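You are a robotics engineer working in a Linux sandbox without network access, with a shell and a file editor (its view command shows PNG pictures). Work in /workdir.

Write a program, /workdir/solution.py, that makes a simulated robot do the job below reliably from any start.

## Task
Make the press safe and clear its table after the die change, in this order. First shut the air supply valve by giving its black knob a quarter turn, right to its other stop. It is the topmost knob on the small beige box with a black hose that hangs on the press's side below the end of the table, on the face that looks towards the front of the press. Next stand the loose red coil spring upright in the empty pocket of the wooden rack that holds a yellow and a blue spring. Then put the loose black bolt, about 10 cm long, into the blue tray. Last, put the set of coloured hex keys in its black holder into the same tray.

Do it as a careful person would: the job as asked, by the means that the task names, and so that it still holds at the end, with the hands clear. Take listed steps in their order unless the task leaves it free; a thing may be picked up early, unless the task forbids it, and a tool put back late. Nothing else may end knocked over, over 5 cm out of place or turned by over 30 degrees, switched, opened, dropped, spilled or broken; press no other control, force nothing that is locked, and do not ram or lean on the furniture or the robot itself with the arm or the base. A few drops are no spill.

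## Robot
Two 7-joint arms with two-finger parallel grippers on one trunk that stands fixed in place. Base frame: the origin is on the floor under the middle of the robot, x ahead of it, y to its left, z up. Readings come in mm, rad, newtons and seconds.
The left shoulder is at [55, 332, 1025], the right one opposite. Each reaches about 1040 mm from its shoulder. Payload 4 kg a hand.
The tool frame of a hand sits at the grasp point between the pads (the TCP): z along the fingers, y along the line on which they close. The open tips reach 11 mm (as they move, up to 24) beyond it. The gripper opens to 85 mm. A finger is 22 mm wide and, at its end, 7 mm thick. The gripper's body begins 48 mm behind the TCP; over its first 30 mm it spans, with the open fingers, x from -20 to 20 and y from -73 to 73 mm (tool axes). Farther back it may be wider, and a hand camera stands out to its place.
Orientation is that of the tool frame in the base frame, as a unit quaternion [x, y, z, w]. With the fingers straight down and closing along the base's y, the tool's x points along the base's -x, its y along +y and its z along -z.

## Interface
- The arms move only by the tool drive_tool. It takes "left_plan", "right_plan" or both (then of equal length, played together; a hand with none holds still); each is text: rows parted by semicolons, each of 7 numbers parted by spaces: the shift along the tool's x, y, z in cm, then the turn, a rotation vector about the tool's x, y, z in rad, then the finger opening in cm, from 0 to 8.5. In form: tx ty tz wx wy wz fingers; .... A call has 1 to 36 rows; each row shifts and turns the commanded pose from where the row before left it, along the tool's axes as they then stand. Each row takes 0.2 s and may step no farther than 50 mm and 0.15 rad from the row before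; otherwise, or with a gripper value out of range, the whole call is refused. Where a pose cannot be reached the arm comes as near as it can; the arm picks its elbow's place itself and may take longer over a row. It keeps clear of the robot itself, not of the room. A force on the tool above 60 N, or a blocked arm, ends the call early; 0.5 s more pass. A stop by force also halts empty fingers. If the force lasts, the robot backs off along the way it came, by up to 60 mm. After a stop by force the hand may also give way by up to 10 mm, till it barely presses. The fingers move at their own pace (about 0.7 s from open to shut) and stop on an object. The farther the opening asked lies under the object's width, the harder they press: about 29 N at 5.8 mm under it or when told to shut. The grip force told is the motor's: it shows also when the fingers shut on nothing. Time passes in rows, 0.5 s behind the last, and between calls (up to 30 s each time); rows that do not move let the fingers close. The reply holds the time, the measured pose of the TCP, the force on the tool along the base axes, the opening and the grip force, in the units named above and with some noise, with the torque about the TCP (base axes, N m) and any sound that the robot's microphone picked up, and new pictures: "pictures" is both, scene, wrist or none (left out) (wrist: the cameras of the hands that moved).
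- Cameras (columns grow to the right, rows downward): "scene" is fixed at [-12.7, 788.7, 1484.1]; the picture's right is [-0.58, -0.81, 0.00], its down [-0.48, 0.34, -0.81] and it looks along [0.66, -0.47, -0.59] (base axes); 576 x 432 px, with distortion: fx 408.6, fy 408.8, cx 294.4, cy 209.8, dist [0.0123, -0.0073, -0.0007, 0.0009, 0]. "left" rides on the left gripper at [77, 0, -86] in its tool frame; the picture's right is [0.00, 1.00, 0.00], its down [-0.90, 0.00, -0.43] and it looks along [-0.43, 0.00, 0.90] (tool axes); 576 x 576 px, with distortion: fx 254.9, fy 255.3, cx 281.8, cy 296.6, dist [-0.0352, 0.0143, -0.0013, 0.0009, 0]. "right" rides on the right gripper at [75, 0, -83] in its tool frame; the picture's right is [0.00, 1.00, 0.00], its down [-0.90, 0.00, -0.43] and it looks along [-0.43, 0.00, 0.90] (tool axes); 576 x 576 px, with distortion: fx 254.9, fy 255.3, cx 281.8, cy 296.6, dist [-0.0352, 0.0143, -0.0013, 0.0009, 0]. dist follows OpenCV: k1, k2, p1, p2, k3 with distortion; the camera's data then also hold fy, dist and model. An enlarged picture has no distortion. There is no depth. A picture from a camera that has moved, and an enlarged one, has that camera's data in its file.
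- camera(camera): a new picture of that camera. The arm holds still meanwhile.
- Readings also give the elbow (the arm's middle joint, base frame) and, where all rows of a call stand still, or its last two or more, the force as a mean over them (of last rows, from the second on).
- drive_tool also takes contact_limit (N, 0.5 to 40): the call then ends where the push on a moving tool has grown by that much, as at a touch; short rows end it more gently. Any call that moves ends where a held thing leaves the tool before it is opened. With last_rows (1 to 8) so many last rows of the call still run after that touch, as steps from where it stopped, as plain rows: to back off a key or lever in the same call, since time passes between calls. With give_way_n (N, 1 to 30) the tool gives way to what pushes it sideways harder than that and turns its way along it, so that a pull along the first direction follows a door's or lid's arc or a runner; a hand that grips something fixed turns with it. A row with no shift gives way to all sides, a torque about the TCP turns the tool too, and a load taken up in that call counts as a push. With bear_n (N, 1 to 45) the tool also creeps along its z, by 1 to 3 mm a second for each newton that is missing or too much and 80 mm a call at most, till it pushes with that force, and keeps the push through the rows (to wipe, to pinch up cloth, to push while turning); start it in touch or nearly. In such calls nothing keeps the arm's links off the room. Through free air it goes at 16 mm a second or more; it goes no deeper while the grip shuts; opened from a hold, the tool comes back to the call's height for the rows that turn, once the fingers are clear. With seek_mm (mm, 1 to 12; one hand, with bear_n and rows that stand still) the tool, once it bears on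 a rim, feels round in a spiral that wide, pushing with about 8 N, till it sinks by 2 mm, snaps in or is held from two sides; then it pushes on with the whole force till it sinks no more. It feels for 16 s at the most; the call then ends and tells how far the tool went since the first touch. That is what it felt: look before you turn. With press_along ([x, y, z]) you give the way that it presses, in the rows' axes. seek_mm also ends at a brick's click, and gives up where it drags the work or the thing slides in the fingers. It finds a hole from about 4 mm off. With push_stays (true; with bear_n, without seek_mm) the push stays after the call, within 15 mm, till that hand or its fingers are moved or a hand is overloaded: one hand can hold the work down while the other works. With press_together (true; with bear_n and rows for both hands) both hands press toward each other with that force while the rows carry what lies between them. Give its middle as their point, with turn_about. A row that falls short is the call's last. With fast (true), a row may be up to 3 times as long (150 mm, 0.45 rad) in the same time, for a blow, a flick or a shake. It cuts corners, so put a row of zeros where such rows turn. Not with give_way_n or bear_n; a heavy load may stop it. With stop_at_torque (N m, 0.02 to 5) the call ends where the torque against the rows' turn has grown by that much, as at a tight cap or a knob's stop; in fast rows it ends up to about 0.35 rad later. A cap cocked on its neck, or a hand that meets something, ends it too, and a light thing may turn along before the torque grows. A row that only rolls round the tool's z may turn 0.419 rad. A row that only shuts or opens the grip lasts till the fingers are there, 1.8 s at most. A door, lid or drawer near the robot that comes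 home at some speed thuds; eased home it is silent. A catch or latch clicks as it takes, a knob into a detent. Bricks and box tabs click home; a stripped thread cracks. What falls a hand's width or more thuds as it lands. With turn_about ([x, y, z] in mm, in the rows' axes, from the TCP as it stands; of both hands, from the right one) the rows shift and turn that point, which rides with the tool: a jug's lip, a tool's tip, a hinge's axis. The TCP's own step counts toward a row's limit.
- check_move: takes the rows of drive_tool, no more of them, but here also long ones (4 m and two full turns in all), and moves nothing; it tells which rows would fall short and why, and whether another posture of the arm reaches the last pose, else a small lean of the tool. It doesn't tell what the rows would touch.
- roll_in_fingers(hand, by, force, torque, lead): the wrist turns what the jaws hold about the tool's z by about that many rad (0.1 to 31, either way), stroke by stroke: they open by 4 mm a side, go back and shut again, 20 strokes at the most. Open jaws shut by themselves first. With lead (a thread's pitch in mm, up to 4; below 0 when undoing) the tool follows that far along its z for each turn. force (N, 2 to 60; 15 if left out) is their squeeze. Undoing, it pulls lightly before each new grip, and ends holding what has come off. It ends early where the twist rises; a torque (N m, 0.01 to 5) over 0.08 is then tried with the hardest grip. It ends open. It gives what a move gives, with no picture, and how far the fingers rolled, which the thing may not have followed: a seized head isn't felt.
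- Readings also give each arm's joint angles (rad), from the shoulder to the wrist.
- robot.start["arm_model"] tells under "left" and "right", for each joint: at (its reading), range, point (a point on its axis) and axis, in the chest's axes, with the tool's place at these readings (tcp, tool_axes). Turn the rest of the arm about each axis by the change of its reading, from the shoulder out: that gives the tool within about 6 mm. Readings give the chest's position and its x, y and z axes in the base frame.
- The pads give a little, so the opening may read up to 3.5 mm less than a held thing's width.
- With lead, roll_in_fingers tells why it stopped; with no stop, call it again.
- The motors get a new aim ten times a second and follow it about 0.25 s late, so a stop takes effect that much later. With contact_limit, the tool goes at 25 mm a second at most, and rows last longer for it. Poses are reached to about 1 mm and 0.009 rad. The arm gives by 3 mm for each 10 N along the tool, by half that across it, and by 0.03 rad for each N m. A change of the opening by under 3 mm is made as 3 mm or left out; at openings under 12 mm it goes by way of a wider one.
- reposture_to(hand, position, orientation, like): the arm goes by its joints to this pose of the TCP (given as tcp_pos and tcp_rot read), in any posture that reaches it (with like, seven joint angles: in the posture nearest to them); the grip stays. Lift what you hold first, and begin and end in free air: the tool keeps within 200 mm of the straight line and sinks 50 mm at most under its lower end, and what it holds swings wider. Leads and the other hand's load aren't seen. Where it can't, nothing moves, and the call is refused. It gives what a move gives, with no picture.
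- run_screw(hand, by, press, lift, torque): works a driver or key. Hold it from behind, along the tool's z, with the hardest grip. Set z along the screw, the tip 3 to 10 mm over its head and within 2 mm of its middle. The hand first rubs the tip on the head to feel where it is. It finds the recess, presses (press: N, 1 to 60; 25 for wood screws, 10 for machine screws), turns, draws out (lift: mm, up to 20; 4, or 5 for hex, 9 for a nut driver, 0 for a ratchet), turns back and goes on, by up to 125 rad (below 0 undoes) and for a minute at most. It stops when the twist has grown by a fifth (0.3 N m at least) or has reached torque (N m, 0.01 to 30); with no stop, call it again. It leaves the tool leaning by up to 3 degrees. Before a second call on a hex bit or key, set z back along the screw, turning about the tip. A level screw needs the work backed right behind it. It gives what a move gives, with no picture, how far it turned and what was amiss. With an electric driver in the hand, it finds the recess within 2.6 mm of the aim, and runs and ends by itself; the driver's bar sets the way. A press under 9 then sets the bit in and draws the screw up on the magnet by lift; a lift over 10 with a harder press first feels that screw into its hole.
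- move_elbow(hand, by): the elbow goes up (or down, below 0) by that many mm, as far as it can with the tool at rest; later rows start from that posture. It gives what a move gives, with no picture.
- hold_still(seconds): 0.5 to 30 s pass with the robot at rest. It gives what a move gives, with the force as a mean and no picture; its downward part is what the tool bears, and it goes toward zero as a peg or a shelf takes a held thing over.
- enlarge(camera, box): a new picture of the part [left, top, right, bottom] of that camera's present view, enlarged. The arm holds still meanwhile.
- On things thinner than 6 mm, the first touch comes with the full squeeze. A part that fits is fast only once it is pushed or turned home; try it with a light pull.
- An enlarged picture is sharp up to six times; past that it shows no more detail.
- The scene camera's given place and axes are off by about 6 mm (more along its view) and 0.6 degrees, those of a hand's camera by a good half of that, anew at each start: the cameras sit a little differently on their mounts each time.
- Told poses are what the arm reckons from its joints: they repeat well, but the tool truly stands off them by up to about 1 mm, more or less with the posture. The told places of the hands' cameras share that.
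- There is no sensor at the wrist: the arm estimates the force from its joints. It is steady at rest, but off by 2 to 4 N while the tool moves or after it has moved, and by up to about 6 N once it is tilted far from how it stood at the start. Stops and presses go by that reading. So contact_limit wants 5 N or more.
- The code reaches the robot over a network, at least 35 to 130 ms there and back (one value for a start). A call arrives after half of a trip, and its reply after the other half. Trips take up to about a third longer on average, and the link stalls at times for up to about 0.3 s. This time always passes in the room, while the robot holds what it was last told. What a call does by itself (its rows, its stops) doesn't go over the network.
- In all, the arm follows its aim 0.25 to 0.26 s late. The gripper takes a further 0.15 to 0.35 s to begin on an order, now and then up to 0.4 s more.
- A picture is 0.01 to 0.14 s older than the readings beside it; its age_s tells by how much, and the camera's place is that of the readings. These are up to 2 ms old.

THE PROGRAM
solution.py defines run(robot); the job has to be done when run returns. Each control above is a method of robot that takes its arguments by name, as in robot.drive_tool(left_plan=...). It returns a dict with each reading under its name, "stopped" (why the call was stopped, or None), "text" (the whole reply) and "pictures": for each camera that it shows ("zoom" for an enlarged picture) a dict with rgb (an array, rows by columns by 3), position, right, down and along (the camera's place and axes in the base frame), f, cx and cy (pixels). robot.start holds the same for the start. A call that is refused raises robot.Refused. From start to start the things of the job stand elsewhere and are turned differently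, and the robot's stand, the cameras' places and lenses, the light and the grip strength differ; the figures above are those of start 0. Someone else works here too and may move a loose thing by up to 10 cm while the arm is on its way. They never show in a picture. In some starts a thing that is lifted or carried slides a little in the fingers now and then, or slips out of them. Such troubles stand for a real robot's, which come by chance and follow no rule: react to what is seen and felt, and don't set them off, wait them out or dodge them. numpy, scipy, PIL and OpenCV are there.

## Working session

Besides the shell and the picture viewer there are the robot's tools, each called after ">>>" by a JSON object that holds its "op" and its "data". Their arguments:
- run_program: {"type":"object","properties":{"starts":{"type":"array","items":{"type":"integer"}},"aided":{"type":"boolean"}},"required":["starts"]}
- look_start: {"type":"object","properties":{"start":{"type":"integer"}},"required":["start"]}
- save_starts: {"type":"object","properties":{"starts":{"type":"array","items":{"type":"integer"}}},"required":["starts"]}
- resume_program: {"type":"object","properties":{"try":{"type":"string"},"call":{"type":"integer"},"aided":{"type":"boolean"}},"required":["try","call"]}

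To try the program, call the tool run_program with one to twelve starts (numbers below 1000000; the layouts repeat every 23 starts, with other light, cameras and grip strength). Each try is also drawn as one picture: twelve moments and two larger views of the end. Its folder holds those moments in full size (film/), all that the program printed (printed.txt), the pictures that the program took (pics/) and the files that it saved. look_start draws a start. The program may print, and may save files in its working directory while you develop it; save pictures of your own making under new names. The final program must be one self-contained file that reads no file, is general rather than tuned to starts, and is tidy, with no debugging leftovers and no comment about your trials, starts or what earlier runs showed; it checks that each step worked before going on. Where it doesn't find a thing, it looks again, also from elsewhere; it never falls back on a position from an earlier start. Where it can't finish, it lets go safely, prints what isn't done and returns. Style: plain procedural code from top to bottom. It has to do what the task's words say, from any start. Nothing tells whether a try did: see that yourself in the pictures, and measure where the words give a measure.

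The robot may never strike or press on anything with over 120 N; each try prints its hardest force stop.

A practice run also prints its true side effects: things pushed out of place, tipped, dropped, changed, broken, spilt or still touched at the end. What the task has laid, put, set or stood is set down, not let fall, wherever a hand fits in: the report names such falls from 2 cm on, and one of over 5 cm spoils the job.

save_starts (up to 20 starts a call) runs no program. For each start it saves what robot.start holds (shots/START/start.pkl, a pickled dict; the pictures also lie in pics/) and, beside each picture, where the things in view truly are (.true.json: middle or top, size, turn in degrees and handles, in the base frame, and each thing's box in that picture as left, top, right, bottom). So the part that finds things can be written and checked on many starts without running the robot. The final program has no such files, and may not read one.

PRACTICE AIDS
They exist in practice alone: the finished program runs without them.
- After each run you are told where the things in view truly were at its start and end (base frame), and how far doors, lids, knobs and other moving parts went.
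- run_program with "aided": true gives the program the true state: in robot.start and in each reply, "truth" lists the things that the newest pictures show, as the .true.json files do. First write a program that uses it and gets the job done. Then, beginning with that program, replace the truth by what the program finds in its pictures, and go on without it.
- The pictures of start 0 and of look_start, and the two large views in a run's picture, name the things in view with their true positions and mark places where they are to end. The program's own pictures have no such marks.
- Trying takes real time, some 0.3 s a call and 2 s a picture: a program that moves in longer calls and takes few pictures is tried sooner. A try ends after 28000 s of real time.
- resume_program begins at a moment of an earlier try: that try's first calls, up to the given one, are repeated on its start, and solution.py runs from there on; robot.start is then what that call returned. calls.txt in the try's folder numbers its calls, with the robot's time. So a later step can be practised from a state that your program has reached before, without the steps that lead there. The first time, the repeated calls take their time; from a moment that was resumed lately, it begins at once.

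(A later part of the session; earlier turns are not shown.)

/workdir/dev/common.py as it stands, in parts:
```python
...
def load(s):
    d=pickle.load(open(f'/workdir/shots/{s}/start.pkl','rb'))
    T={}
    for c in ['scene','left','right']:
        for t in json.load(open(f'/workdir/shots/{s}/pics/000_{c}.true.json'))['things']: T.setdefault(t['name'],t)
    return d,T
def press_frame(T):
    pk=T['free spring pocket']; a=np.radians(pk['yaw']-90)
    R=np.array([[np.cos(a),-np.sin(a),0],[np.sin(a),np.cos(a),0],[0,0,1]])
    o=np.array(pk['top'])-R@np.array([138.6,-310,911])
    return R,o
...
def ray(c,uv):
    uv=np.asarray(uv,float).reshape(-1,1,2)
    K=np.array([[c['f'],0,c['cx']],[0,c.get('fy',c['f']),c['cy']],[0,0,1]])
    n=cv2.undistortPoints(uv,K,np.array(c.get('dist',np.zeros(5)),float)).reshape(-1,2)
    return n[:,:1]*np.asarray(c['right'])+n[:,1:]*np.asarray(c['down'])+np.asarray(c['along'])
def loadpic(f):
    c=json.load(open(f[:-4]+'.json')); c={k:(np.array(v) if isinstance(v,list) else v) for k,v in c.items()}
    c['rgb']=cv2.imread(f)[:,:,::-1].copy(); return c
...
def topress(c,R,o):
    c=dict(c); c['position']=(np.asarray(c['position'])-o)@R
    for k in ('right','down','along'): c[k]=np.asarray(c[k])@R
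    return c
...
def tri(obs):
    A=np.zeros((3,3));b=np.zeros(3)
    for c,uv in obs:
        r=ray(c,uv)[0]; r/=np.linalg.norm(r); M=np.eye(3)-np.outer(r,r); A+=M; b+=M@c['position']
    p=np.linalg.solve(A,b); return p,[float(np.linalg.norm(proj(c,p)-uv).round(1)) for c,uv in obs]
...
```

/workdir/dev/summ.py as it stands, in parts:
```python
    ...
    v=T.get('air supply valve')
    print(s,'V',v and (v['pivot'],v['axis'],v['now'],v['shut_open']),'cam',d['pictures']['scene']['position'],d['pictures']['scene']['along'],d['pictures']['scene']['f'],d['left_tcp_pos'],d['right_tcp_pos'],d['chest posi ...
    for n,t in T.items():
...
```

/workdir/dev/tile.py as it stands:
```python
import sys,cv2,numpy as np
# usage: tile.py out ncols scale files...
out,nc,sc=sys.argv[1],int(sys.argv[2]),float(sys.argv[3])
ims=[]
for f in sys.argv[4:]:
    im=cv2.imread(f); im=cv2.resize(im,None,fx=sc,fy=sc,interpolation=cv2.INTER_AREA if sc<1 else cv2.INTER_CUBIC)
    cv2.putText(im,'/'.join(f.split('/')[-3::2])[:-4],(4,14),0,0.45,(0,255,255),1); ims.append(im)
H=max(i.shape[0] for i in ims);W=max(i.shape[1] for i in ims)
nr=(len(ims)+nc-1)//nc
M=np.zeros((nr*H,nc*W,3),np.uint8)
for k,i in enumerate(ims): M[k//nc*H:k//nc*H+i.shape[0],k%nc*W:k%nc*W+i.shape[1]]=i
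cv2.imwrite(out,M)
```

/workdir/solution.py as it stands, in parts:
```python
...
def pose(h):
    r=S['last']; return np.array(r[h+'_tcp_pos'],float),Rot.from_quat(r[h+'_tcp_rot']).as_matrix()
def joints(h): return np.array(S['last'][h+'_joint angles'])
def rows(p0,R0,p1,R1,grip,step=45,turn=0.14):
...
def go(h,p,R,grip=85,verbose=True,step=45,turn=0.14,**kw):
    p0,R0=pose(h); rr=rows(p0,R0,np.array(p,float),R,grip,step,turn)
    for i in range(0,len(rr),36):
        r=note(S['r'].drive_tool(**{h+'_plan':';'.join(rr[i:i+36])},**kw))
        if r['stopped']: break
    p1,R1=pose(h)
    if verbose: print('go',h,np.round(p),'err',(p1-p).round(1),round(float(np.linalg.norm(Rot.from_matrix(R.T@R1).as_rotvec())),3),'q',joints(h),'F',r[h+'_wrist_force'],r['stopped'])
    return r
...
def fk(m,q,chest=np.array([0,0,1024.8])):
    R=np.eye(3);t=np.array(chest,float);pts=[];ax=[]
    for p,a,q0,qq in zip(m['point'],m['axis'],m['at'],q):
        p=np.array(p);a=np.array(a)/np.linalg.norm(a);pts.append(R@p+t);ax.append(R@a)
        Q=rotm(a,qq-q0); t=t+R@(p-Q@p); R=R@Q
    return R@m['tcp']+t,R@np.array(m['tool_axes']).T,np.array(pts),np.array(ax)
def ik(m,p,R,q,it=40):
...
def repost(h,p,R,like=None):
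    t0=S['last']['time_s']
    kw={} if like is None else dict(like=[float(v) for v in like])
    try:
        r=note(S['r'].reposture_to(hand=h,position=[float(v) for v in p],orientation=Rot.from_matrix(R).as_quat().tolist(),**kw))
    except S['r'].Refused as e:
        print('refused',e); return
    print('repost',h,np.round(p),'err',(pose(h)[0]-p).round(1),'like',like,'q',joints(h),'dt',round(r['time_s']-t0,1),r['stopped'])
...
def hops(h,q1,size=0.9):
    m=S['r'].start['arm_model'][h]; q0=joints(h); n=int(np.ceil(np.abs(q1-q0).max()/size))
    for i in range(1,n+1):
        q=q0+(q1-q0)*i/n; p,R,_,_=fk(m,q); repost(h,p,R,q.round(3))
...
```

```bash
mkdir -p /workdir/dev/parts; cd /workdir/dev/parts; cat > p0_head.py <<'E'
"""Shut the press's air valve, rack the red spring, and put the bolt and the hex keys into the tray.

Lengths are in mm. A pose is a 4 x 4 matrix in the robot's base frame. The press frame has its origin on the floor
under the valve's knob, x along the table away from its end, and y towards the front of the press.
"""
from itertools import product
from types import SimpleNamespace

import cv2
import numpy as np
from scipy import ndimage, optimize
from scipy.spatial.transform import Rotation

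HANDS = ("left", "right")
UPPER_ARM, FOREARM, WRIST_TO_TCP = 420.7, 314.4, 309.5
STRETCH = 726.0

TABLE_Z = 900.0
KNOB_Z = 533.0
POCKET = np.array([138.6, -310.0, 911.0])
POCKET_PITCH, RACK_TOP = 56.0, 950.0
SPRING_RADIUS, SPRING_LENGTH = 19.5, 90.0
BOLT_RADIUS, BOLT_LENGTH, HEAD_WIDTH, HEAD_HEIGHT = 11.0, 100.0, 42.0, 18.0
KEYS_SIZE = np.array([105.0, 36.0, 28.0])
TRAY_SIZE = np.array([160.0, 220.0, 75.0])
TRAY_FLOOR = 4.0

# The press and what stands around it, as boxes (x0, x1, y0, y1, z0, z1) in the press frame.
FURNITURE = {
    "table": (20, 2500, -640, 200, 750, 900),
    "bed": (62, 2500, -640, 132, 0, 750),
    "studs": (100, 2500, -640, 200, 660, 750),
    "bracket": (-30, 20, 115, 165, 770, 850),
    "valve box": (-45, 62, -110, 0, 330, 590),
    "transformer": (-430, -60, -680, -130, 0, 710),
    "column": (50, 280, -950, -640, 0, 2500),
    "clamp": (555, 730, -330, -255, 900, 965),
    "die": (680, 2500, -640, -85, 900, 2500),
    "step block": (400, 468, -125, -55, 900, 940),
    "control desk": (130, 600, 800, 960, 0, 730),
    "pedestal": (-750, -380, 380, 850, 0, 390),
    "conveyor": (-3000, -300, -2000, -1000, 0, 900),
}
# The robot's own beam, column and mast, in the base frame.
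TRUNK = ((-220, 165, -465, 465, 660, 740), (-90, 90, -90, 90, 0, 660), (-170, -30, -70, 70, 740, 1700))

state = SimpleNamespace()


class Trouble(Exception):
    """A step could not be done."""


# ---------------------------------------------------------------- geometry

def make_pose(position=(0, 0, 0), rotation=np.eye(3)):
    position, rotation = np.asarray(position, float), np.asarray(rotation, float)
    pose = np.zeros(np.broadcast_shapes(position.shape[:-1], rotation.shape[:-2]) + (4, 4))
    pose[..., :3, :3], pose[..., :3, 3], pose[..., 3, 3] = rotation, position, 1
    return pose


def turn(axis, angle):
    """The rotation matrices for angles (rad) about the axis x, y or z."""
    angle = np.asarray(angle, float)
    vectors = angle.reshape(-1, 1) * np.eye(3)["xyz".index(axis)]
    return Rotation.from_rotvec(vectors).as_matrix().reshape(angle.shape + (3, 3))


def spin(axis, angle):
    return make_pose(rotation=turn(axis, angle))


def shift(x=0.0, y=0.0, z=0.0):
    return make_pose(np.stack(np.broadcast_arrays(x, y, z), -1))


def apply(pose, points):
    return np.asarray(points, float) @ np.swapaxes(pose[..., :3, :3], -1, -2) + (
        pose[..., None, :3, 3] if pose.ndim > 2 else pose[:3, 3])


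def unit(vector):
    return vector / np.linalg.norm(vector, axis=-1, keepdims=True)


def heading(pose):
    return np.arctan2(pose[..., 1, 0], pose[..., 0, 0])


def wrap(angle, period=2 * np.pi):
    return (angle + period / 2) % period - period / 2


def pointing(azimuth, tilt, roll=0.0):
    """The tool's axes with the fingers tilted from straight down towards an azimuth; unrolled, the camera is on top."""
    return turn("z", azimuth) @ turn("y", np.pi - np.asarray(tilt)) @ turn("z", np.pi + np.asarray(roll))


def between(poses, step, swing):
    """Poses along the straight way through the given ones, the first left out."""
    way = []
    for a, b in zip(poses[:-1], poses[1:]):
        move, rotation = b[:3, 3] - a[:3, 3], Rotation.from_matrix(a[:3, :3].T @ b[:3, :3]).as_rotvec()
        count = max(1, int(np.ceil(max(np.linalg.norm(move) / step, np.linalg.norm(rotation) / swing))))
        share = np.arange(1, count + 1)[:, None] / count
        way.append(make_pose(a[:3, 3] + share * move, a[:3, :3] @ Rotation.from_rotvec(share * rotation).as_matrix()))
    return np.concatenate(way)


# ---------------------------------------------------------------- shapes and clearance

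def box(frame, limits, rounding=0.0):
    """A solid: its pose, its half sizes and the radius of its upright edges."""
    low, high = np.array(limits, float).reshape(3, 2).T
    return frame @ make_pose((low + high) / 2), (high - low) / 2, rounding


def post(frame, radius, z0, z1):
    return box(frame, (-radius, radius, -radius, radius, z0, z1), radius)


def thing_solids(name, pose):
    """The solids of a loose thing, whose frame lies at the middle of its underside."""
    if name == "spring":
        return [post(pose, SPRING_RADIUS, 0, SPRING_LENGTH)]
    if name == "bolt":
        h = HEAD_WIDTH / 2
        return [post(pose, BOLT_RADIUS, 0, BOLT_LENGTH), box(pose, (-h, h, -h, h, 0, HEAD_HEIGHT))]
    if name == "keys":
        x, y, z = KEYS_SIZE
        return [box(pose, (-x / 2, x / 2, -y / 2, y / 2, 0, z))]
    x, y, z = TRAY_SIZE / (2, 2, 1)
    return [box(pose, limits) for limits in (
        (-x, -x + 9, -y, y, 0, z), (x - 9, x, -y, y, 0, z), (-x, x, -y, -y + 9, 0, z), (-x, x, y - 9, y, 0, z),
        (-x, x, -y, y, 0, TRAY_FLOOR))]


def rack_solids():
    rack = state.press @ make_pose(POCKET)
    solids = [box(rack, (-36, 2 * POCKET_PITCH + 36, -36, 36, -11, RACK_TOP - POCKET[2]))]
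    return solids + [post(rack @ shift(k * POCKET_PITCH), SPRING_RADIUS + 2, 0, SPRING_LENGTH) for k in (1, 2)]


def room_solids(without=(), things=None):
    """Everything that a hand has to keep clear of, apart from the named things."""
    solids = [box(state.press, limits) for name, limits in FURNITURE.items() if name not in without]
    solids += [box(np.eye(4), limits) for limits in TRUNK]
    if "rack" not in without:
        solids += rack_solids()
    for name, pose in (state.things if things is None else things).items():
        if name not in without:
            solids += thing_solids(name, pose)
    return solids


def distance(points, solid):
    pose, half, rounding = solid
    x, y, z = np.moveaxis(np.abs((points - pose[:3, 3]) @ pose[:3, :3]) - half, -1, 0)
    x, y = x + rounding, y + rounding
    side = np.hypot(np.maximum(x, 0), np.maximum(y, 0)) + np.minimum(np.maximum(x, y), 0) - rounding
    return np.hypot(np.maximum(side, 0), np.maximum(z, 0)) + np.minimum(np.maximum(side, z), 0)


def clearance(centres, radii, solids, enough=80.0):
    """The least gap between each set of balls and the solids."""
    gaps = np.full(centres.shape[:-2], enough)
    middle = centres.mean(-2)
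    extent = (np.linalg.norm(centres - middle[..., None, :], axis=-1) + radii).max(-1)
    for solid in solids:
        near = distance(middle, solid) - extent < gaps
        gaps[near] = np.minimum(gaps[near], (distance(centres[near], solid) - radii).min(-1))
    return gaps


def finger_tip(width):
    """How far the tips reach beyond the TCP at an opening."""
    return np.sqrt(57.15 ** 2 - (width / 2 - 5.1) ** 2) - 32.2


def hand_balls(width):
    """Balls (x, y, z, radius) in the tool frame that fill the gripper with its camera."""
    inner, tip = width / 2, finger_tip(width)
    knuckle = np.array([np.interp(width, (0, 40, 85), (56, 62, 65)), np.interp(width, (0, 40, 85), (-68, -80, -92))])
    finger = [(x, inner + 3.5, tip - 3.5, 3.5) for x in (-8, 0, 8)]
    finger += [(x, inner + 6.5, tip - z, 6.5) for x in (-5, 5) for z in (13, 23, 33)]
    finger += [(x, inner + 8, tip - 45, 7) for x in (-13, 13)]
    finger += [(x, y, z, 8) for x in (-6, 6) for y, z in np.linspace((inner + 25, tip - 47), knuckle, 5)]
    finger += [(x, y, z, 7) for x in (-13, 13) for y, z in np.linspace((inner + 8, tip - 45), (13, -76), 4)[1:]]
    finger += [(0, 14, -68, 20), (0, 24, -84, 20)]
    balls = finger + [(x, -y, z, r) for x, y, z, r in finger]
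    balls += [(x, y, -112, 14) for x, y in 25 * turn("z", np.arange(10) * np.pi / 5)[:, :2, 0]]
    balls += [(0, 0, z, 41) for z in (-135, -160, -190, -220)]
    balls += [(81, 0, -100, 22), (55, 0, -116, 9), (-44, 0, -97, 17), (-44, 0, -112, 17)]
    balls += [(x, y, -153, 15) for x in (45, 64) for y in (-34, -12, 12, 34)]
    return np.array(balls)


def thing_balls(name):
    """Balls that fill a loose thing, in its own frame."""
    if name == "spring":
        return np.array([(0, 0, z, SPRING_RADIUS) for z in np.linspace(15, SPRING_LENGTH - 15, 5)]
                        + [(x, y, z, 5) for x, y in 14.5 * turn("z", np.arange(8) * np.pi / 4)[:, :2, 0]
                           for z in (5, SPRING_LENGTH - 5)])
    if name == "bolt":
        return np.array([(0, 0, z, BOLT_RADIUS) for z in np.linspace(20, BOLT_LENGTH - 9, 6)]
                        + [(x, y, 9, 9) for x, y in product((-14, 0, 14), repeat=2)])
    return np.array([(x, y, z, 8) for x in np.linspace(-46, 46, 8) for y in (-11, 11) for z in (8, 20)])


def balls_gap(poses, balls, solids, enough=80.0):
    poses = np.reshape(poses, (-1, 4, 4))
    return clearance(apply(poses, balls[:, :3]), balls[:, 3], solids, enough)


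E
cat > p1_motion.py <<'E'
# ---------------------------------------------------------------- the arms' kinematics

def forward(hand, joints):
    """The tool poses, and the joints' points and axes, for rows of joint angles."""
    model = state.robot.start["arm_model"][hand]
    joints = np.atleast_2d(joints)
    frame = np.broadcast_to(state.chest, (len(joints), 4, 4))
    points, axes = [], []
    for point, axis, change in zip(np.array(model["point"]), unit(np.array(model["axis"])), (joints - model["at"]).T):
        points.append(frame[:, :3, :3] @ point + frame[:, :3, 3])
        axes.append(frame[:, :3, :3] @ axis)
        rotation = Rotation.from_rotvec(change[:, None] * axis).as_matrix()
        frame = frame @ make_pose(point - rotation @ point, rotation)
    tool = make_pose(model["tcp"], Rotation.from_matrix(np.transpose(model["tool_axes"])).as_matrix())
    return frame @ tool, np.stack(points, 1), np.stack(axes, 1)


def joint_range(hand):
    return np.array(state.robot.start["arm_model"][hand]["range"]).T


def shoulder(hand):
    points = state.robot.start["arm_model"][hand]["point"]
    return apply(state.chest, [points[0][0], points[0][1], points[1][2]])


def stretch(hand, poses):
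    """How far the wrist is from the shoulder."""
    return np.linalg.norm(poses[..., :3, 3] - WRIST_TO_TCP * poses[..., :3, 2] - shoulder(hand), axis=-1)


def converge(hand, joints, pose):
    """Move rows of joint angles to a pose by the least change. Gives the angles and what is left of the error."""
    low, high = joint_range(hand)
    for _ in range(12):
        tool, points, axes = forward(hand, joints)
        twist = Rotation.from_matrix(pose[:3, :3] @ np.swapaxes(tool[:, :3, :3], 1, 2)).as_rotvec()
        error = np.hstack([pose[:3, 3] - tool[:, :3, 3], 300 * twist])
        if np.abs(error).max() < 0.3:
            break
        slope = np.concatenate([np.cross(axes, tool[:, None, :3, 3] - points), 300 * axes], 2)
        change = (slope @ np.linalg.solve(np.swapaxes(slope, 1, 2) @ slope + 50 * np.eye(6), error[..., None]))[..., 0]
        joints = np.clip(joints + change / np.maximum(1, np.abs(change).max(1, keepdims=True) / 0.3), low, high)
    return joints, np.linalg.norm(error, axis=1)


def postures(hand, pose):
    """Joint angles that reach a pose, for several swings of the elbow and both bends of the wrist."""
    reach = pose[:3, 3] - WRIST_TO_TCP * pose[:3, 2] - shoulder(hand)
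    length, side = np.linalg.norm(reach), 1 if hand == "left" else -1
    if not 260 < length < UPPER_ARM + FOREARM - 2:
        return np.zeros((0, 7))
    along = reach / length
    across = unit(np.cross(along, (0, 0, 1)))
    bend = np.arccos((UPPER_ARM ** 2 + length ** 2 - FOREARM ** 2) / (2 * UPPER_ARM * length))
    found = []
    for swing in (0, -0.35, 0.35, -0.7, 0.7):
        upper = np.cos(bend) * along + np.sin(bend) * (np.cos(swing) * np.cross(across, along) + np.sin(swing) * across)
        fore = unit(reach - UPPER_ARM * upper)
        hinge = unit(np.cross(upper, fore))
        a = np.column_stack([np.cross(hinge, upper), hinge, upper])
        b = np.column_stack([np.cross(hinge, fore), hinge, fore]).T @ pose[:3, :3] * (-1, -1, 1)
        for lean, flip in product((1, -1), repeat=2):
            angles = [[np.arctan2(s * m[1, 2], s * m[0, 2]), s * np.arccos(np.clip(m[2, 2], -1, 1)),
                       np.arctan2(s * m[2, 1], -s * m[2, 0])] for m, s in ((a, lean), (b, flip))]
            found.append(np.r_[angles[0], np.arccos(upper @ fore), angles[1]] * (-side, 1, side, 1, side, 1, side))
    low, high = joint_range(hand)
    found = np.array([q for q in found if np.all((q > low) & (q < high)) and abs(q[0]) < 2.2]).reshape(-1, 7)
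    if not len(found):
        return found
    found, error = converge(hand, found, pose)
    return found[error < 1]


def follow(hand, joints, poses):
    """The joint angles on the straight way through the poses for each first posture, and the worst miss of each."""
    tracks, misses = [np.atleast_2d(joints)], 0
    for pose in between(poses, 40, 0.15):
        joints, error = converge(hand, tracks[-1], pose)
        tracks.append(joints)
        misses = np.maximum(misses, error)
    return np.stack(tracks, 1), misses


def arm_balls(points):
    """The centres and radii of balls that fill the links, given the joints' points."""
    upper = np.linspace(points[:, 1], points[:, 3], 7, axis=1)[:, 2:]
    fore = np.linspace(points[:, 3], points[:, 5], 6, axis=1)[:, 1:]
    wrist = (0.7 * points[:, 5] + 0.3 * points[:, 6])[:, None]
    return np.concatenate([upper, fore, wrist], 1), np.array([55, 55, 55, 58, 66, 58, 50, 50, 50, 56, 48.0])


def other_arm(hand):
    other = HANDS[1 - HANDS.index(hand)]
    tool, points, _ = forward(other, joints_of(other))
    centres, radii = arm_balls(points)
    solids = [post(make_pose(centre), radius, -radius, radius) for centre, radius in zip(centres[0], radii)]
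    return solids + [box(tool[0], (-60, 100, -76, 76, -260, 25)), post(make_pose(shoulder(other)), 65, -290, 65)]


def arm_gap(hand, joints, solids, balls=None):
    """The least gap to the solids for rows of joint angles: of the links, and of balls that ride with the tool."""
    tool, points, _ = forward(hand, joints)
    gaps = clearance(*arm_balls(points), solids)
    return gaps if balls is None else np.minimum(gaps, balls_gap(tool, balls, solids))


def best_posture(hand, poses, solids, joints=None):
    """A posture for the first pose from which the arm can follow them all with its links clear, or None."""
    joints = postures(hand, poses[0]) if joints is None else np.atleast_2d(joints)
    if not len(joints):
        return None
    tracks, misses = follow(hand, joints, poses)
    low, high = joint_range(hand)
    spare = np.minimum(tracks - low, high - tracks).min((1, 2))
    gaps = arm_gap(hand, tracks.reshape(-1, 7), solids).reshape(len(joints), -1).min(1)
    cost = (0.3 * np.linalg.norm(joints - joints_of(hand), axis=1) + np.abs(np.diff(tracks, axis=1)).max(2).sum(1)
            + 0.5 * np.abs(joints[:, 2]) - 6 * np.minimum(spare, 0.3) - gaps / 25)
    cost[(misses > 2) | (gaps < 12) | (spare < 0.03)] = np.inf
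    return joints[np.argmin(cost)] if np.isfinite(cost.min()) else None


def route(hand, goal, solids, balls):
    """Joint angles that lead from the present posture to the goal, bent round the solids, or None."""
    start, (low, high) = joints_of(hand), joint_range(hand)
    wanted = min(45, arm_gap(hand, [start, goal], solids, balls).min() - 3)
    best, shares = np.linspace(start, goal, 4), np.linspace(0, 1, 9)[1:, None]
    for spread in (0, 0.2, 0.5, 0.4, 0.3, 0.2, 0.6, 0.4, 0.3, 0.2, 0.1, 0.8, 0.5, 0.3, 0.2, 0.1):
        trials = np.repeat(best[None], 40 if spread else 1, 0)
        bends = state.random.normal(size=(len(trials) - 1, 1, 7)) + 0.6 * state.random.normal(size=trials[1:, 1:3].shape)
        trials[1:, 1:3] = np.clip(trials[1:, 1:3] + spread * bends, low + 0.05, high - 0.05)
        steps = np.diff(trials, axis=1)
        samples = trials[:, :-1, None] + shares * steps[:, :, None]
        gaps = arm_gap(hand, samples.reshape(-1, 7), solids, balls).reshape(len(trials), -1)
        lack = np.maximum(wanted - gaps, 0)
        choice = np.argmin(lack.sum(1) + 10 * np.linalg.norm(steps, axis=2).sum(1))
        best = trials[choice]
        if not lack[choice].any():
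            break
    if lack[choice].max() > wanted / 2 and lack[choice].max() > 2:
        return None
    return best if spread else best[[0, -1]]


# ---------------------------------------------------------------- moving

def call(control, **arguments):
    """Use a control of the robot and keep its readings."""
    reply = getattr(state.robot, control)(**arguments)
    state.reading.update({key: value for key, value in reply.items() if key.startswith(HANDS)})
    return reply


def tool_pose(hand):
    return make_pose(state.reading[hand + "_tcp_pos"], Rotation.from_quat(state.reading[hand + "_tcp_rot"]).as_matrix())


def joints_of(hand):
    return np.array(state.reading[hand + "_joint angles"], float)


def opening(hand):
    return state.reading[hand + "_width"]


def drive(hand, poses, width=None, step=40.0, swing=0.12, **options):
    """Move the tool straight through the poses, by so much a row. Gives the reason for an early stop, or None."""
    if width is not None:
        state.width[hand] = float(np.clip(width, 0, 85))
    way = np.concatenate([[tool_pose(hand)], between([tool_pose(hand), *poses], step, swing)])
    moves = np.linalg.inv(way[:-1]) @ way[1:]
    rows = np.column_stack([moves[:, :3, 3] / 10, Rotation.from_matrix(moves[:, :3, :3]).as_rotvec(),
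                            np.full(len(moves), state.width[hand] / 10)])
    for first in range(0, len(rows), 36):
        plan = "; ".join(" ".join(f"{value:.4f}" for value in row) for row in rows[first:first + 36])
        reply = call("drive_tool", **{hand + "_plan": plan}, **options)
        if reply["stopped"]:
            return reply["stopped"]
    return None


def set_fingers(hand, width):
    """Open or shut the fingers where the hand stands. Gives the opening that they come to."""
    drive(hand, [tool_pose(hand)], width)
    return opening(hand)


def travel(hand, goal, balls=None):
    """Take the arm through free air to a posture."""
    balls = hand_balls(opening(hand)) if balls is None else balls
    for _ in range(4):
        way = route(hand, goal, room_solids() + other_arm(hand), balls)
        if way is None:
            continue
        hops = [q for a, b in zip(way[:-1], way[1:])
                for q in np.linspace(a, b, 2 + int(np.abs((b - a) * (1.5, 1.5, 1, 1, 1, 1, 0.5)).max() / 0.9))[1:]]
        try:
            for joints, pose in zip(hops, forward(hand, hops)[0]):
                if call("reposture_to", hand=hand, position=pose[:3, 3].tolist(), like=joints.tolist(),
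                        orientation=Rotation.from_matrix(pose[:3, :3]).as_quat().tolist())["stopped"]:
                    raise Trouble(f"the {hand} arm was stopped on its way")
            return
        except state.robot.Refused:
            continue
    raise Trouble(f"the {hand} arm found no clear way")


def begin(robot):
    start = robot.start
    state.robot, state.random = robot, np.random.default_rng(0)
    state.reading = {key: value for key, value in start.items() if key.startswith(HANDS)}
    state.chest = make_pose(start["chest position"], np.transpose(start["chest axes"]))
    state.width = {hand: min(opening(hand), 85.0) for hand in HANDS}
    state.home = {hand: joints_of(hand) for hand in HANDS}
    state.things = {}


E
cat > dbg.py <<'E'
# ---- development only
import json, time
np.set_printoptions(precision=2, suppress=True, linewidth=200)
NAMES={'die spring':'spring','short slot bolt':'bolt','parts tray':'tray','hex key set':'keys'}
def truth_things(truth):
    out={}
    for t in truth:
        if t['name'] in NAMES:
            c=np.array(t['centre'],float); c[2]=t['foot_top_z'][0]
            out[NAMES[t['name']]]=make_pose(c,turn('z',np.radians(t['yaw'])))
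    return out
def truth_press(truth):
    pk=[t for t in truth if t['name']=='free spring pocket'][0]
    R=turn('z',np.radians(pk['yaw']-90))
    return make_pose(np.array(pk['top'])-R@POCKET,R)
_call=call
def call(control,**a):
    try:
        r=_call(control,**a)
    except state.robot.Refused as e:
        print('   REFUSED',control,e); raise
    if 'truth' in r: state.truth=r['truth']
    state.ncall=getattr(state,'ncall',0)+1
    if control in('drive_tool','reposture_to') and getattr(state,'verbose',True):
        h=a.get('hand') or ('left' if 'left_plan' in a else 'right')
        p=apply(np.linalg.inv(state.press),tool_pose(h)[:3,3]) if hasattr(state,'press') else tool_pose(h)[:3,3]
        print(f"  [{state.ncall}] {r['time_s']:.1f} {control[:5]} {h[0]} {p.round(1)} q{joints_of(h)} w{opening(h)} F{r[h+'_wrist_force']}",r['stopped'] or '',r.get('sound',''))
    return r
E
cd ..; cat > x3.py <<'E'
def run(robot):
    begin(robot)
    state.press=truth_press(robot.start['truth']); state.things=truth_things(robot.start['truth'])
    def look(p,z,x):
        z=unit(np.array(z,float)); x=np.array(x,float); x=unit(x-z*(x@z))
        return state.press@make_pose(p,np.column_stack([x,np.cross(z,x),z]))
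    z=unit(np.array([0.28,-0.94,-0.18])); k=np.array([0,15,533.])
    poses=[look(k-150*z,z,[-.3,0,1]),look(k-60*z,z,[-1,0,1]),look(k-60*z,z,[0,0,1]),look([-150,30,620],[1,-.3,-.5],[0,0,1]),look(k-150*z,z,[-.3,0,1])]
    t=time.time()
    q=best_posture('left',poses[:3],room_solids()); print(q,time.time()-t)
    travel('left',q); print(time.time()-t)
    call('camera',camera='left'); call('enlarge',camera='left',box=[230,180,350,300]);call('camera',camera='scene')
    for p in poses[1:3]:
        drive('left',[p],pictures='wrist'); call('enlarge',camera='left',box=[200,200,370,370])
    p=look([-110,110,600],[0.6,-.7,-.4],[0,0,1])
    print(balls_gap(p,hand_balls(85),room_solids()))
    drive('left',[p],pictures='wrist'); call('enlarge',camera='left',box=[200,200,370,370])
    drive('left',[poses[0]])
    travel('left',state.home['left'])
    poses=[state.press@make_pose([x,-280,1060],pointing(0,np.radians(60))) for x in (100,250,350,380,390,400,405,410,413,416)]
    poses[0]=state.press@make_pose([100,-280,1120],pointing(0,np.radians(45)))
    travel('right',best_posture('right',poses[:3],room_solids()))
    call('camera',camera='right')
    for p in poses[1:]:
        drive('right',[p],pictures='wrist' if p is poses[1] else 'none'); print(stretch('right',p),(tool_pose('right')-p)[:3,3])
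E
cat parts/p0_head.py parts/p1_motion.py parts/dbg.py x3.py > ../solution.py
```

```text
(no output)
```

>>> {"op": "run_program", "data": {"starts": [1], "aided": true}}

```text
start 1: the program ran to its end; ended at 52 s after 33 calls; force stops 0; side effects: none; picture: runs/006_start1/film.png
truly, at the start (base frame, mm): air supply valve middle [626.0, -36.0, 533.0], turned to 45.0 degrees (shut -45.0, open 45.0); die spring middle [885.0, -282.0, 945.0], turned 160.0 degrees; free spring pocket top [765.0, -360.0, 911.0], turned 90.0 degrees; short slot bolt middle [693.0, -98.0, 950.0], turned 54.0 degrees; parts tray middle [983.0, 76.0, 937.0], turned -79.0 degrees; hex key set middle [950.0, -166.0, 914.0], turned -72.0 degrees
truly, at the end (base frame, mm): air supply valve middle [626.0, -36.0, 533.0], turned to 45.0 degrees (shut -45.0, open 45.0); die spring middle [885.0, -282.0, 945.0], turned 160.0 degrees; free spring pocket top [765.0, -360.0, 911.0], turned 90.0 degrees; short slot bolt middle [693.0, -98.0, 950.0], turned 54.0 degrees; parts tray middle [983.0, 76.0, 937.0], turned -79.0 degrees; hex key set middle [950.0, -166.0, 914.0], turned -72.0 degrees; rear heel block middle [1145.0, -300.0, 909.0], turned -180.0 degrees; die spring middle [881.0, -360.0, 957.0], turned 90.0 degrees; rear die strap middle [1210.0, -300.0, 928.0], turned -180.0 degrees; clamp nut middle [1226.0, -300.0, 946.0], turned -180.0 degrees; small step block middle [1056.0, -140.0, 917.0], turned -155.0 degrees; die spring middle [823.0, -360.0, 957.0], turned 90.0 degrees; spring rack middle [823.0, -360.0, 922.0], turned -180.0 degrees; slot nut middle [1165.0, -570.0, 918.0], turned -172.0 degrees
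truly, parts that move: air supply valve turns from -45 (shut) to 45 (open) degrees: 45 at the start, 45 to 45 on the way, 45 at the end; right run button slides from 0 (shut) to 6 (open) mm: -0 at the start, -0 to -0 on the way, -0 at the end; press emergency stop slides from 0 (shut) to 8 (open) mm: 0 at the start, 0 to 0 on the way, 0 at the end
] w85.3 F[0.7, 0.4, -2.5]  
  [12] 18.0 drive l [-17.   72.4 544.5] q[-0.04  1.86 -0.13  1.11  1.41 -1.24 -0.16] w85.3 F[0.8, -1.7, -4.1]  
[80.]
  [14] 19.6 drive l [-110.3  110.1  599.7] q[-0.09  1.67 -0.27  1.98  0.71 -1.31  0.59] w85.3 F[1.6, -1.4, -3.7]  
  [16] 21.5 drive l [-41.7 156.7 559.8] q[-0.17  1.81 -0.01  1.22  1.48 -1.37  0.17] w85.3 F[1.2, -1.4, -2.6]  
  [17] 24.1 repos l [113.9 366.7 538.4] q[-0.24  1.54  0.07  1.28  1.22 -0.78  0.62] w85.3 F[1.1, -2.0, -1.7]  
  [18] 26.6 repos l [124.3 636.  622.4] q[-0.3   1.28  0.15  1.35  0.97 -0.18  1.04] w85.3 F[2.9, -1.0, -2.5]  
  [19] 29.1 repos l [137.9 617.7 866.6] q[-0.12  0.87  0.09  1.35  0.77  0.46  1.45] w85.3 F[1.3, 1.7, -3.4]  
  [20] 31.7 repos l [  17.1  517.5 1067.2] q[0.05 0.47 0.05 1.34 0.55 1.09 1.87] w85.3 F[1.9, 0.9, -3.4]  
  [21] 34.4 repos l [-271.5  173.2 1166.7] q[ 0.55  0.11 -0.07  1.35  0.01  1.68  2.52] w85.3 F[0.5, 0.0, -2.1]  
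  [22] 39.0 repos r [ -72.  -143.9 1137.2] q[ 0.27  0.19  0.02  1.43 -0.01  1.13  1.32] w85.3 F[-2.0, -0.1, -0.2]  
  [23] 43.5 repos r [  99.6 -280.7 1119.9] q[-0.    0.35  0.    1.48 -0.01  0.53  0.02] w85.3 F[-1.2, 1.4, 0.1]  
  [25] 45.1 drive r [ 250.8 -280.2 1061.5] q[-0.    0.68 -0.    1.34 -0.01  0.07  0.02] w85.3 F[-1.7, -1.1, 1.0]  
580.2703710593728 [ 0.8 -0.2  1.5]
  [26] 46.3 drive r [ 350.1 -279.4 1059.8] q[ 0.01  0.94  0.02  0.82 -0.02  0.34  0.01] w85.3 F[-1.6, 0.7, 0.8]  
675.5492069680234 [ 0.1  0.6 -0.2]
  [27] 47.3 drive r [ 379.6 -281.1 1059.6] q[ 0.    1.04  0.02  0.59 -0.03  0.46  0.01] w85.3 F[-1.0, 0.4, -0.5]  
704.3881311371227 [-0.4 -1.1 -0.4]
  [28] 48.0 drive r [ 389.8 -280.  1059.4] q[-0.    1.09  0.01  0.49 -0.03  0.51  0.02] w85.3 F[-1.5, 1.0, 0.3]  
714.0223680231753 [-0.2  0.  -0.6]
  [29] 48.8 drive r [ 400.5 -278.9 1060.7] q[ 0.01  1.15  0.03  0.35 -0.03  0.58  0.01] w85.3 F[-1.1, -0.3, 0.8]  
723.6665287188548 [0.5 1.1 0.7]
  [30] 49.6 drive r [ 404.7 -280.6 1060.3] q[ 0.    1.19  0.03  0.29 -0.03  0.62  0.01] w85.3 F[-0.6, 0.5, 1.1]  
728.4922073456135 [-0.3 -0.6  0.3]
  [31] 50.5 drive r [ 410.1 -280.  1058.9] q[ 0.    1.24  0.03  0.15 -0.04  0.7   0.  ] w85.3 F[-0.3, 0.1, 0.0]  
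733.3202216893868 [ 0.1  0.  -1.1]
  [32] 51.6 drive r [ 411.5 -279.9 1059.7] q[-0.    1.29  0.03  0.04 -0.04  0.77  0.01] w85.3 F[-0.4, 1.6, 1.5]  
736.2181323247504 [-1.5  0.1 -0.3]
  [33] 52.4 drive r [ 411.9 -279.8 1060.1] q[-0.    1.29  0.03  0.03 -0.04  0.77  0.01] w85.3 F[-0.3, 0.6, 1.4]  
739.1168576002823 [-4.1  0.2  0.1]
```

```bash
cd /workdir; head -12 runs/006_start1/printed.txt | cut -c1-200; python3 dev/tile.py dev/t.png 3 1 $(ls runs/006_start1/pics/*.png | grep -v 000_ | head -9)
```

```text
[-0.16  1.8   0.    1.23  1.46 -1.38  0.18] 0.10189580917358398
  [1] 2.5 repos l [-130.2  342.5  963.5] q[0.38 0.51 0.13 1.52 0.25 1.31 2.11] w85.3 F[0.4, -1.9, -0.7]  
  [2] 4.4 repos l [-159.3  563.3  792. ] q[0.21 0.9  0.35 1.7  0.47 0.92 1.72] w85.3 F[0.9, 0.8, -0.6]  
  [3] 6.5 repos l [-71.1 574.7 643.4] q[0.06 1.13 0.25 1.64 0.67 0.44 1.31] w85.3 F[-0.2, 0.5, -1.5]  
  [4] 8.7 repos l [-38.8 511.4 503.6] q[-0.11  1.36  0.13  1.58  0.84 -0.03  0.95] w85.3 F[1.1, -0.1, -1.9]  
  [5] 11.3 repos l [ 25.5 305.3 475.4] q[-0.14  1.58  0.05  1.41  1.2  -0.69  0.53] w85.3 F[1.7, 0.3, -2.6]  
  [6] 14.1 repos l [-41.5 156.5 560.8] q[-0.17  1.8  -0.02  1.24  1.48 -1.36  0.18] w85.3 F[1.1, -0.4, -5.1]  
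4.909478187561035
  [10] 15.9 drive l [-17.2  70.9 543.3] q[-0.02  1.86 -0.09  1.1   1.37 -1.27  0.63] w85.3 F[0.7, 0.4, -2.5]  
  [12] 18.0 drive l [-17.   72.4 544.5] q[-0.04  1.86 -0.13  1.11  1.41 -1.24 -0.16] w85.3 F[0.8, -1.7, -4.1]  
[80.]
  [14] 19.6 drive l [-110.3  110.1  599.7] q[-0.09  1.67 -0.27  1.98  0.71 -1.31  0.59] w85.3 F[1.6, -1.4, -3.7]  
```

View /workdir/dev/t.png

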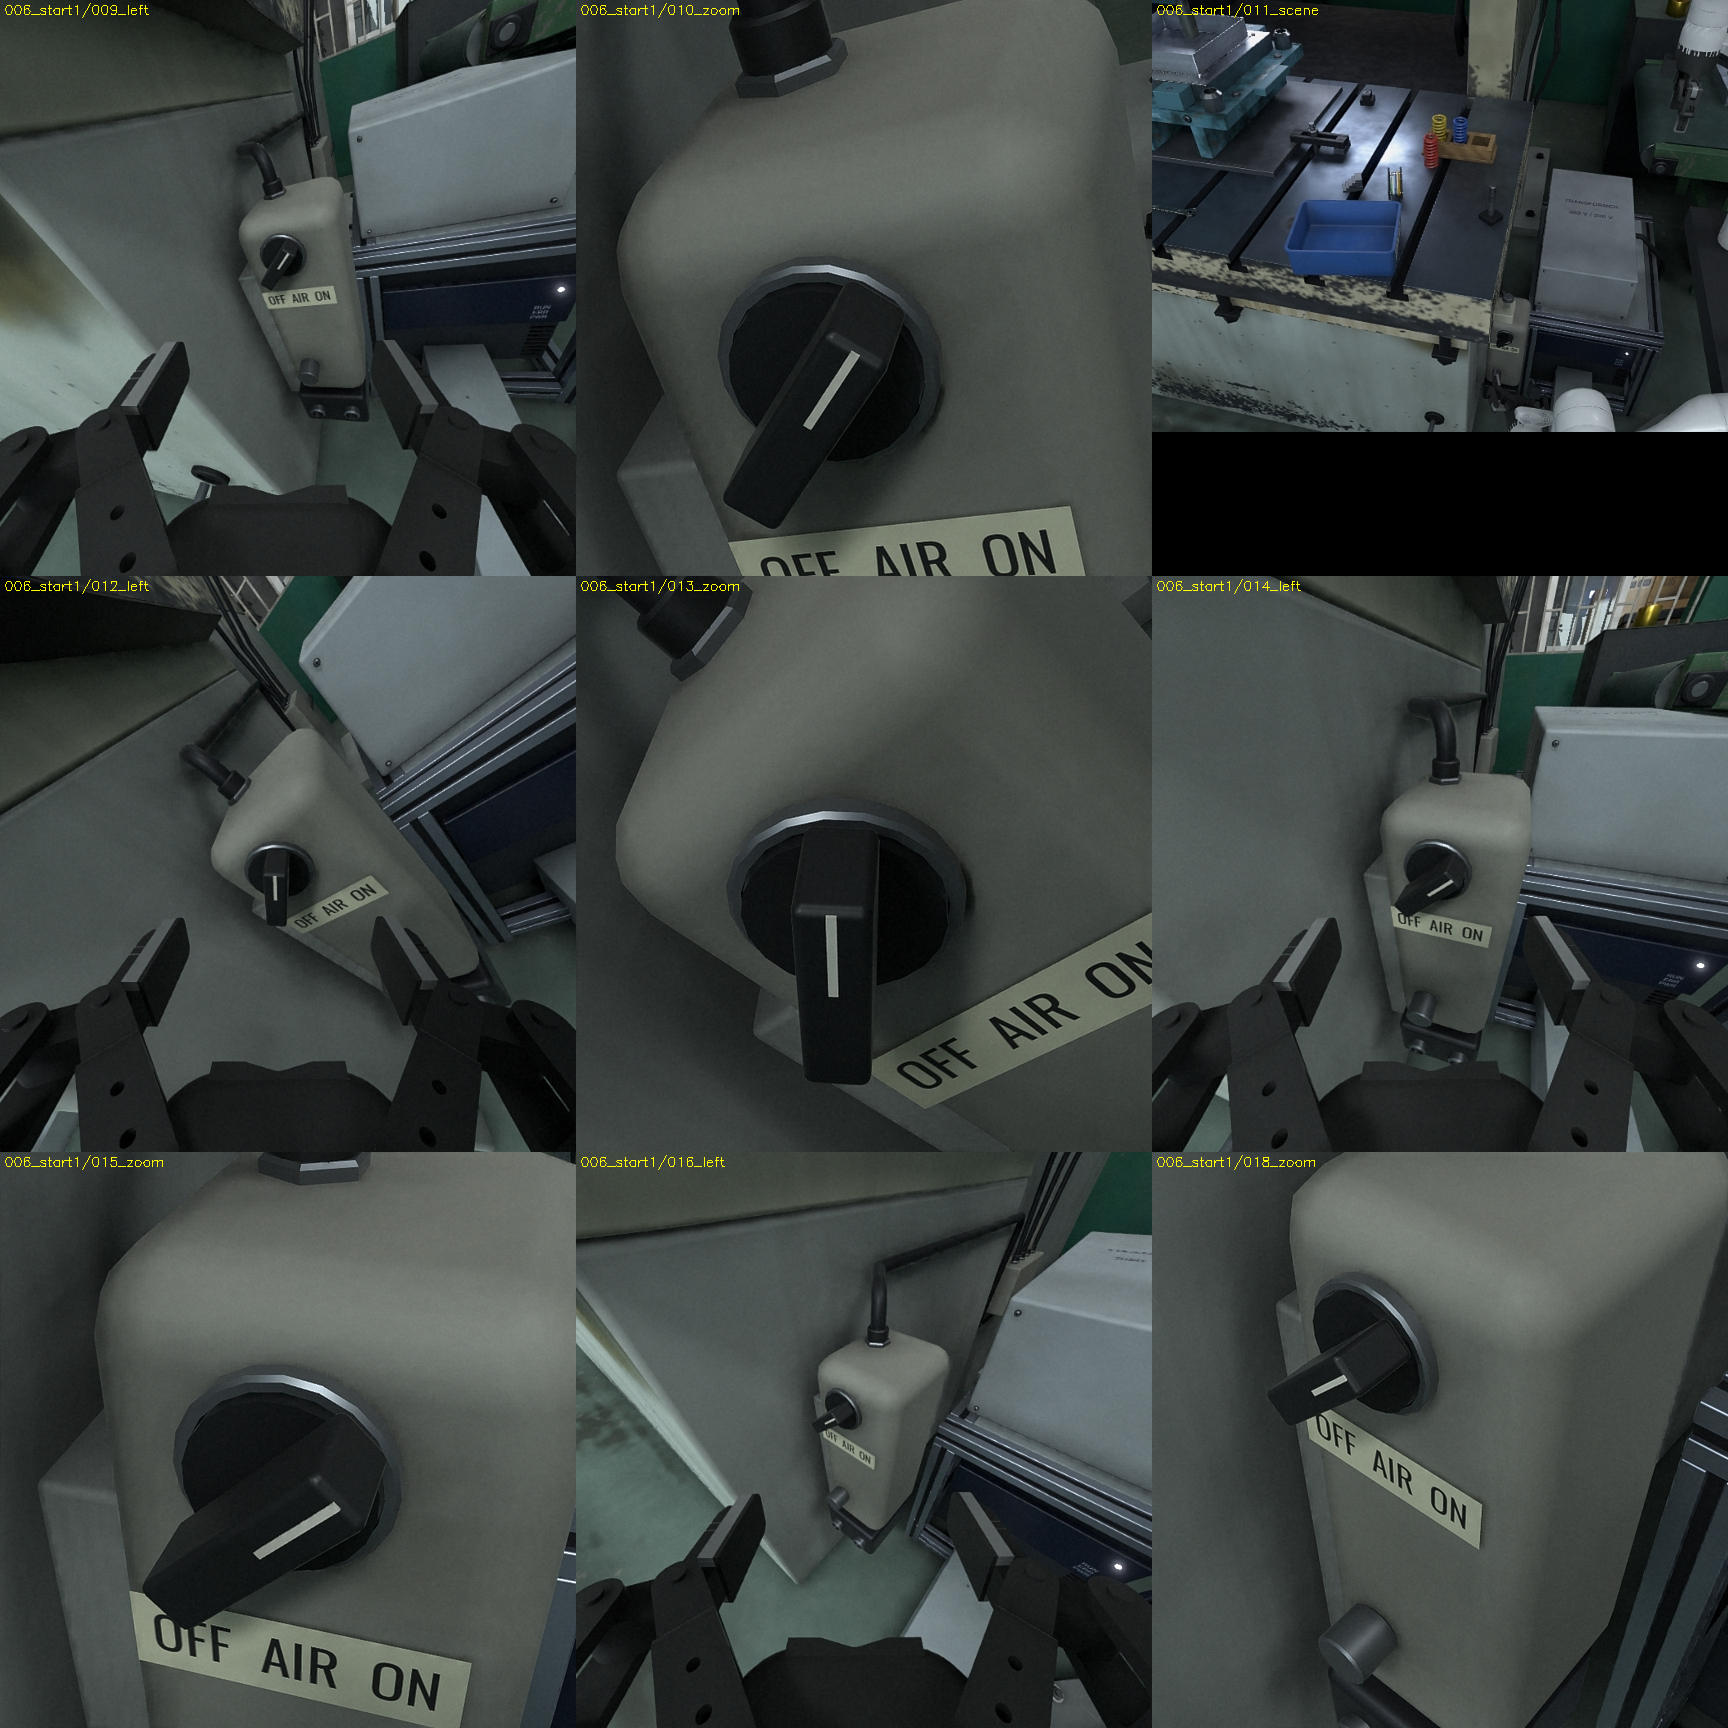

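```bash
cd /workdir/dev; cat > t1.py <<'E'
from common import *
np.set_printoptions(precision=1,suppress=True)
d,T=load(1);R,o=press_frame(T)
A,B,C,D=[topress(loadpic(f'../runs/006_start1/pics/{n:03d}_zoom.png'),R,o) for n in (10,13,15,18)]
E,F=[topress(loadpic(f'../runs/006_start1/pics/{n:03d}_left.png'),R,o) for n in (9,16)]
print('mark top',tri([(A,(279,352)),(B,(255,340)),(C,(336,355)),(D,(193,226))]))
print('mark bot',tri([(A,(232,428)),(B,(257,421)),(C,(257,403)),(D,(161,241))]))
print('c1',tri([(A,(148,500)),(B,(230,504)),(C,(143,436)),(D,(116,240))]))
print('c2',tri([(A,(202,528)),(B,(294,507)),(C,(185,476)),(D,(138,273))]))
print('label rt',tri([(A,(495,507)),(C,(471,512)),(D,(330,351))]))
print('label rb',tri([(E,(336,303)),(D,(329,397)),(F,(298,317))]))
def ony(c,uv,y):
    r=ray(c,uv)[0]; return c['position']+r*(y-c['position'][1])/r[1]
print('label l',ony(E,(262,293),0),ony(E,(266,309),0))
print('bezel',[ony(B,uv,3) for uv in((151,325),(392,330),(262,222))])
print('wall corner',[ony(E,uv,132) for uv in ((0,178),(200,410),(305,510))],[ony(F,uv,132) for uv in ((0,112),(100,290),(222,432))])
E
python3 t1.py; cd ..;  python3 dev/tile.py dev/t.png 2 1 $(ls runs/006_start1/pics/*_right.png | grep -v 000_ )
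```

```text
mark top (array([-15.6,  32.7, 551.2]), [2.3, 4.1, 3.9, 1.0])
mark bot (array([ -2. ,  33. , 537.4]), [0.8, 2.4, 1.8, 1.5])
c1 (array([ 21.6,  31.6, 522.1]), [1.4, 1.2, 2.5, 1.7])
c2 (array([ 13.1,  31.4, 513.3]), [3.6, 3.3, 3.6, 2.1])
label rt (array([-41.5,   3.2, 491.2]), [1.7, 3.0, 2.6])
label rb (array([-40.6,   0.3, 464.8]), [0.7, 1.3, 0.5])
label l [ 42.1  -0.  488.7] [ 45.7   0.  463.9]
bezel [array([ 20.4,   3. , 549.7]), array([-16. ,   3. , 516.4]), array([-15.7,   3. , 552.9])]
wall corner [array([ 66.1, 132. , 661.3]), array([ 71.4, 132. , 464.1]), array([ 47., 132., 162.])] [array([-11.4, 132. , 682.7]), array([199.5, 132. , 450.3]), array([  1. , 132. , 245.5])]
```

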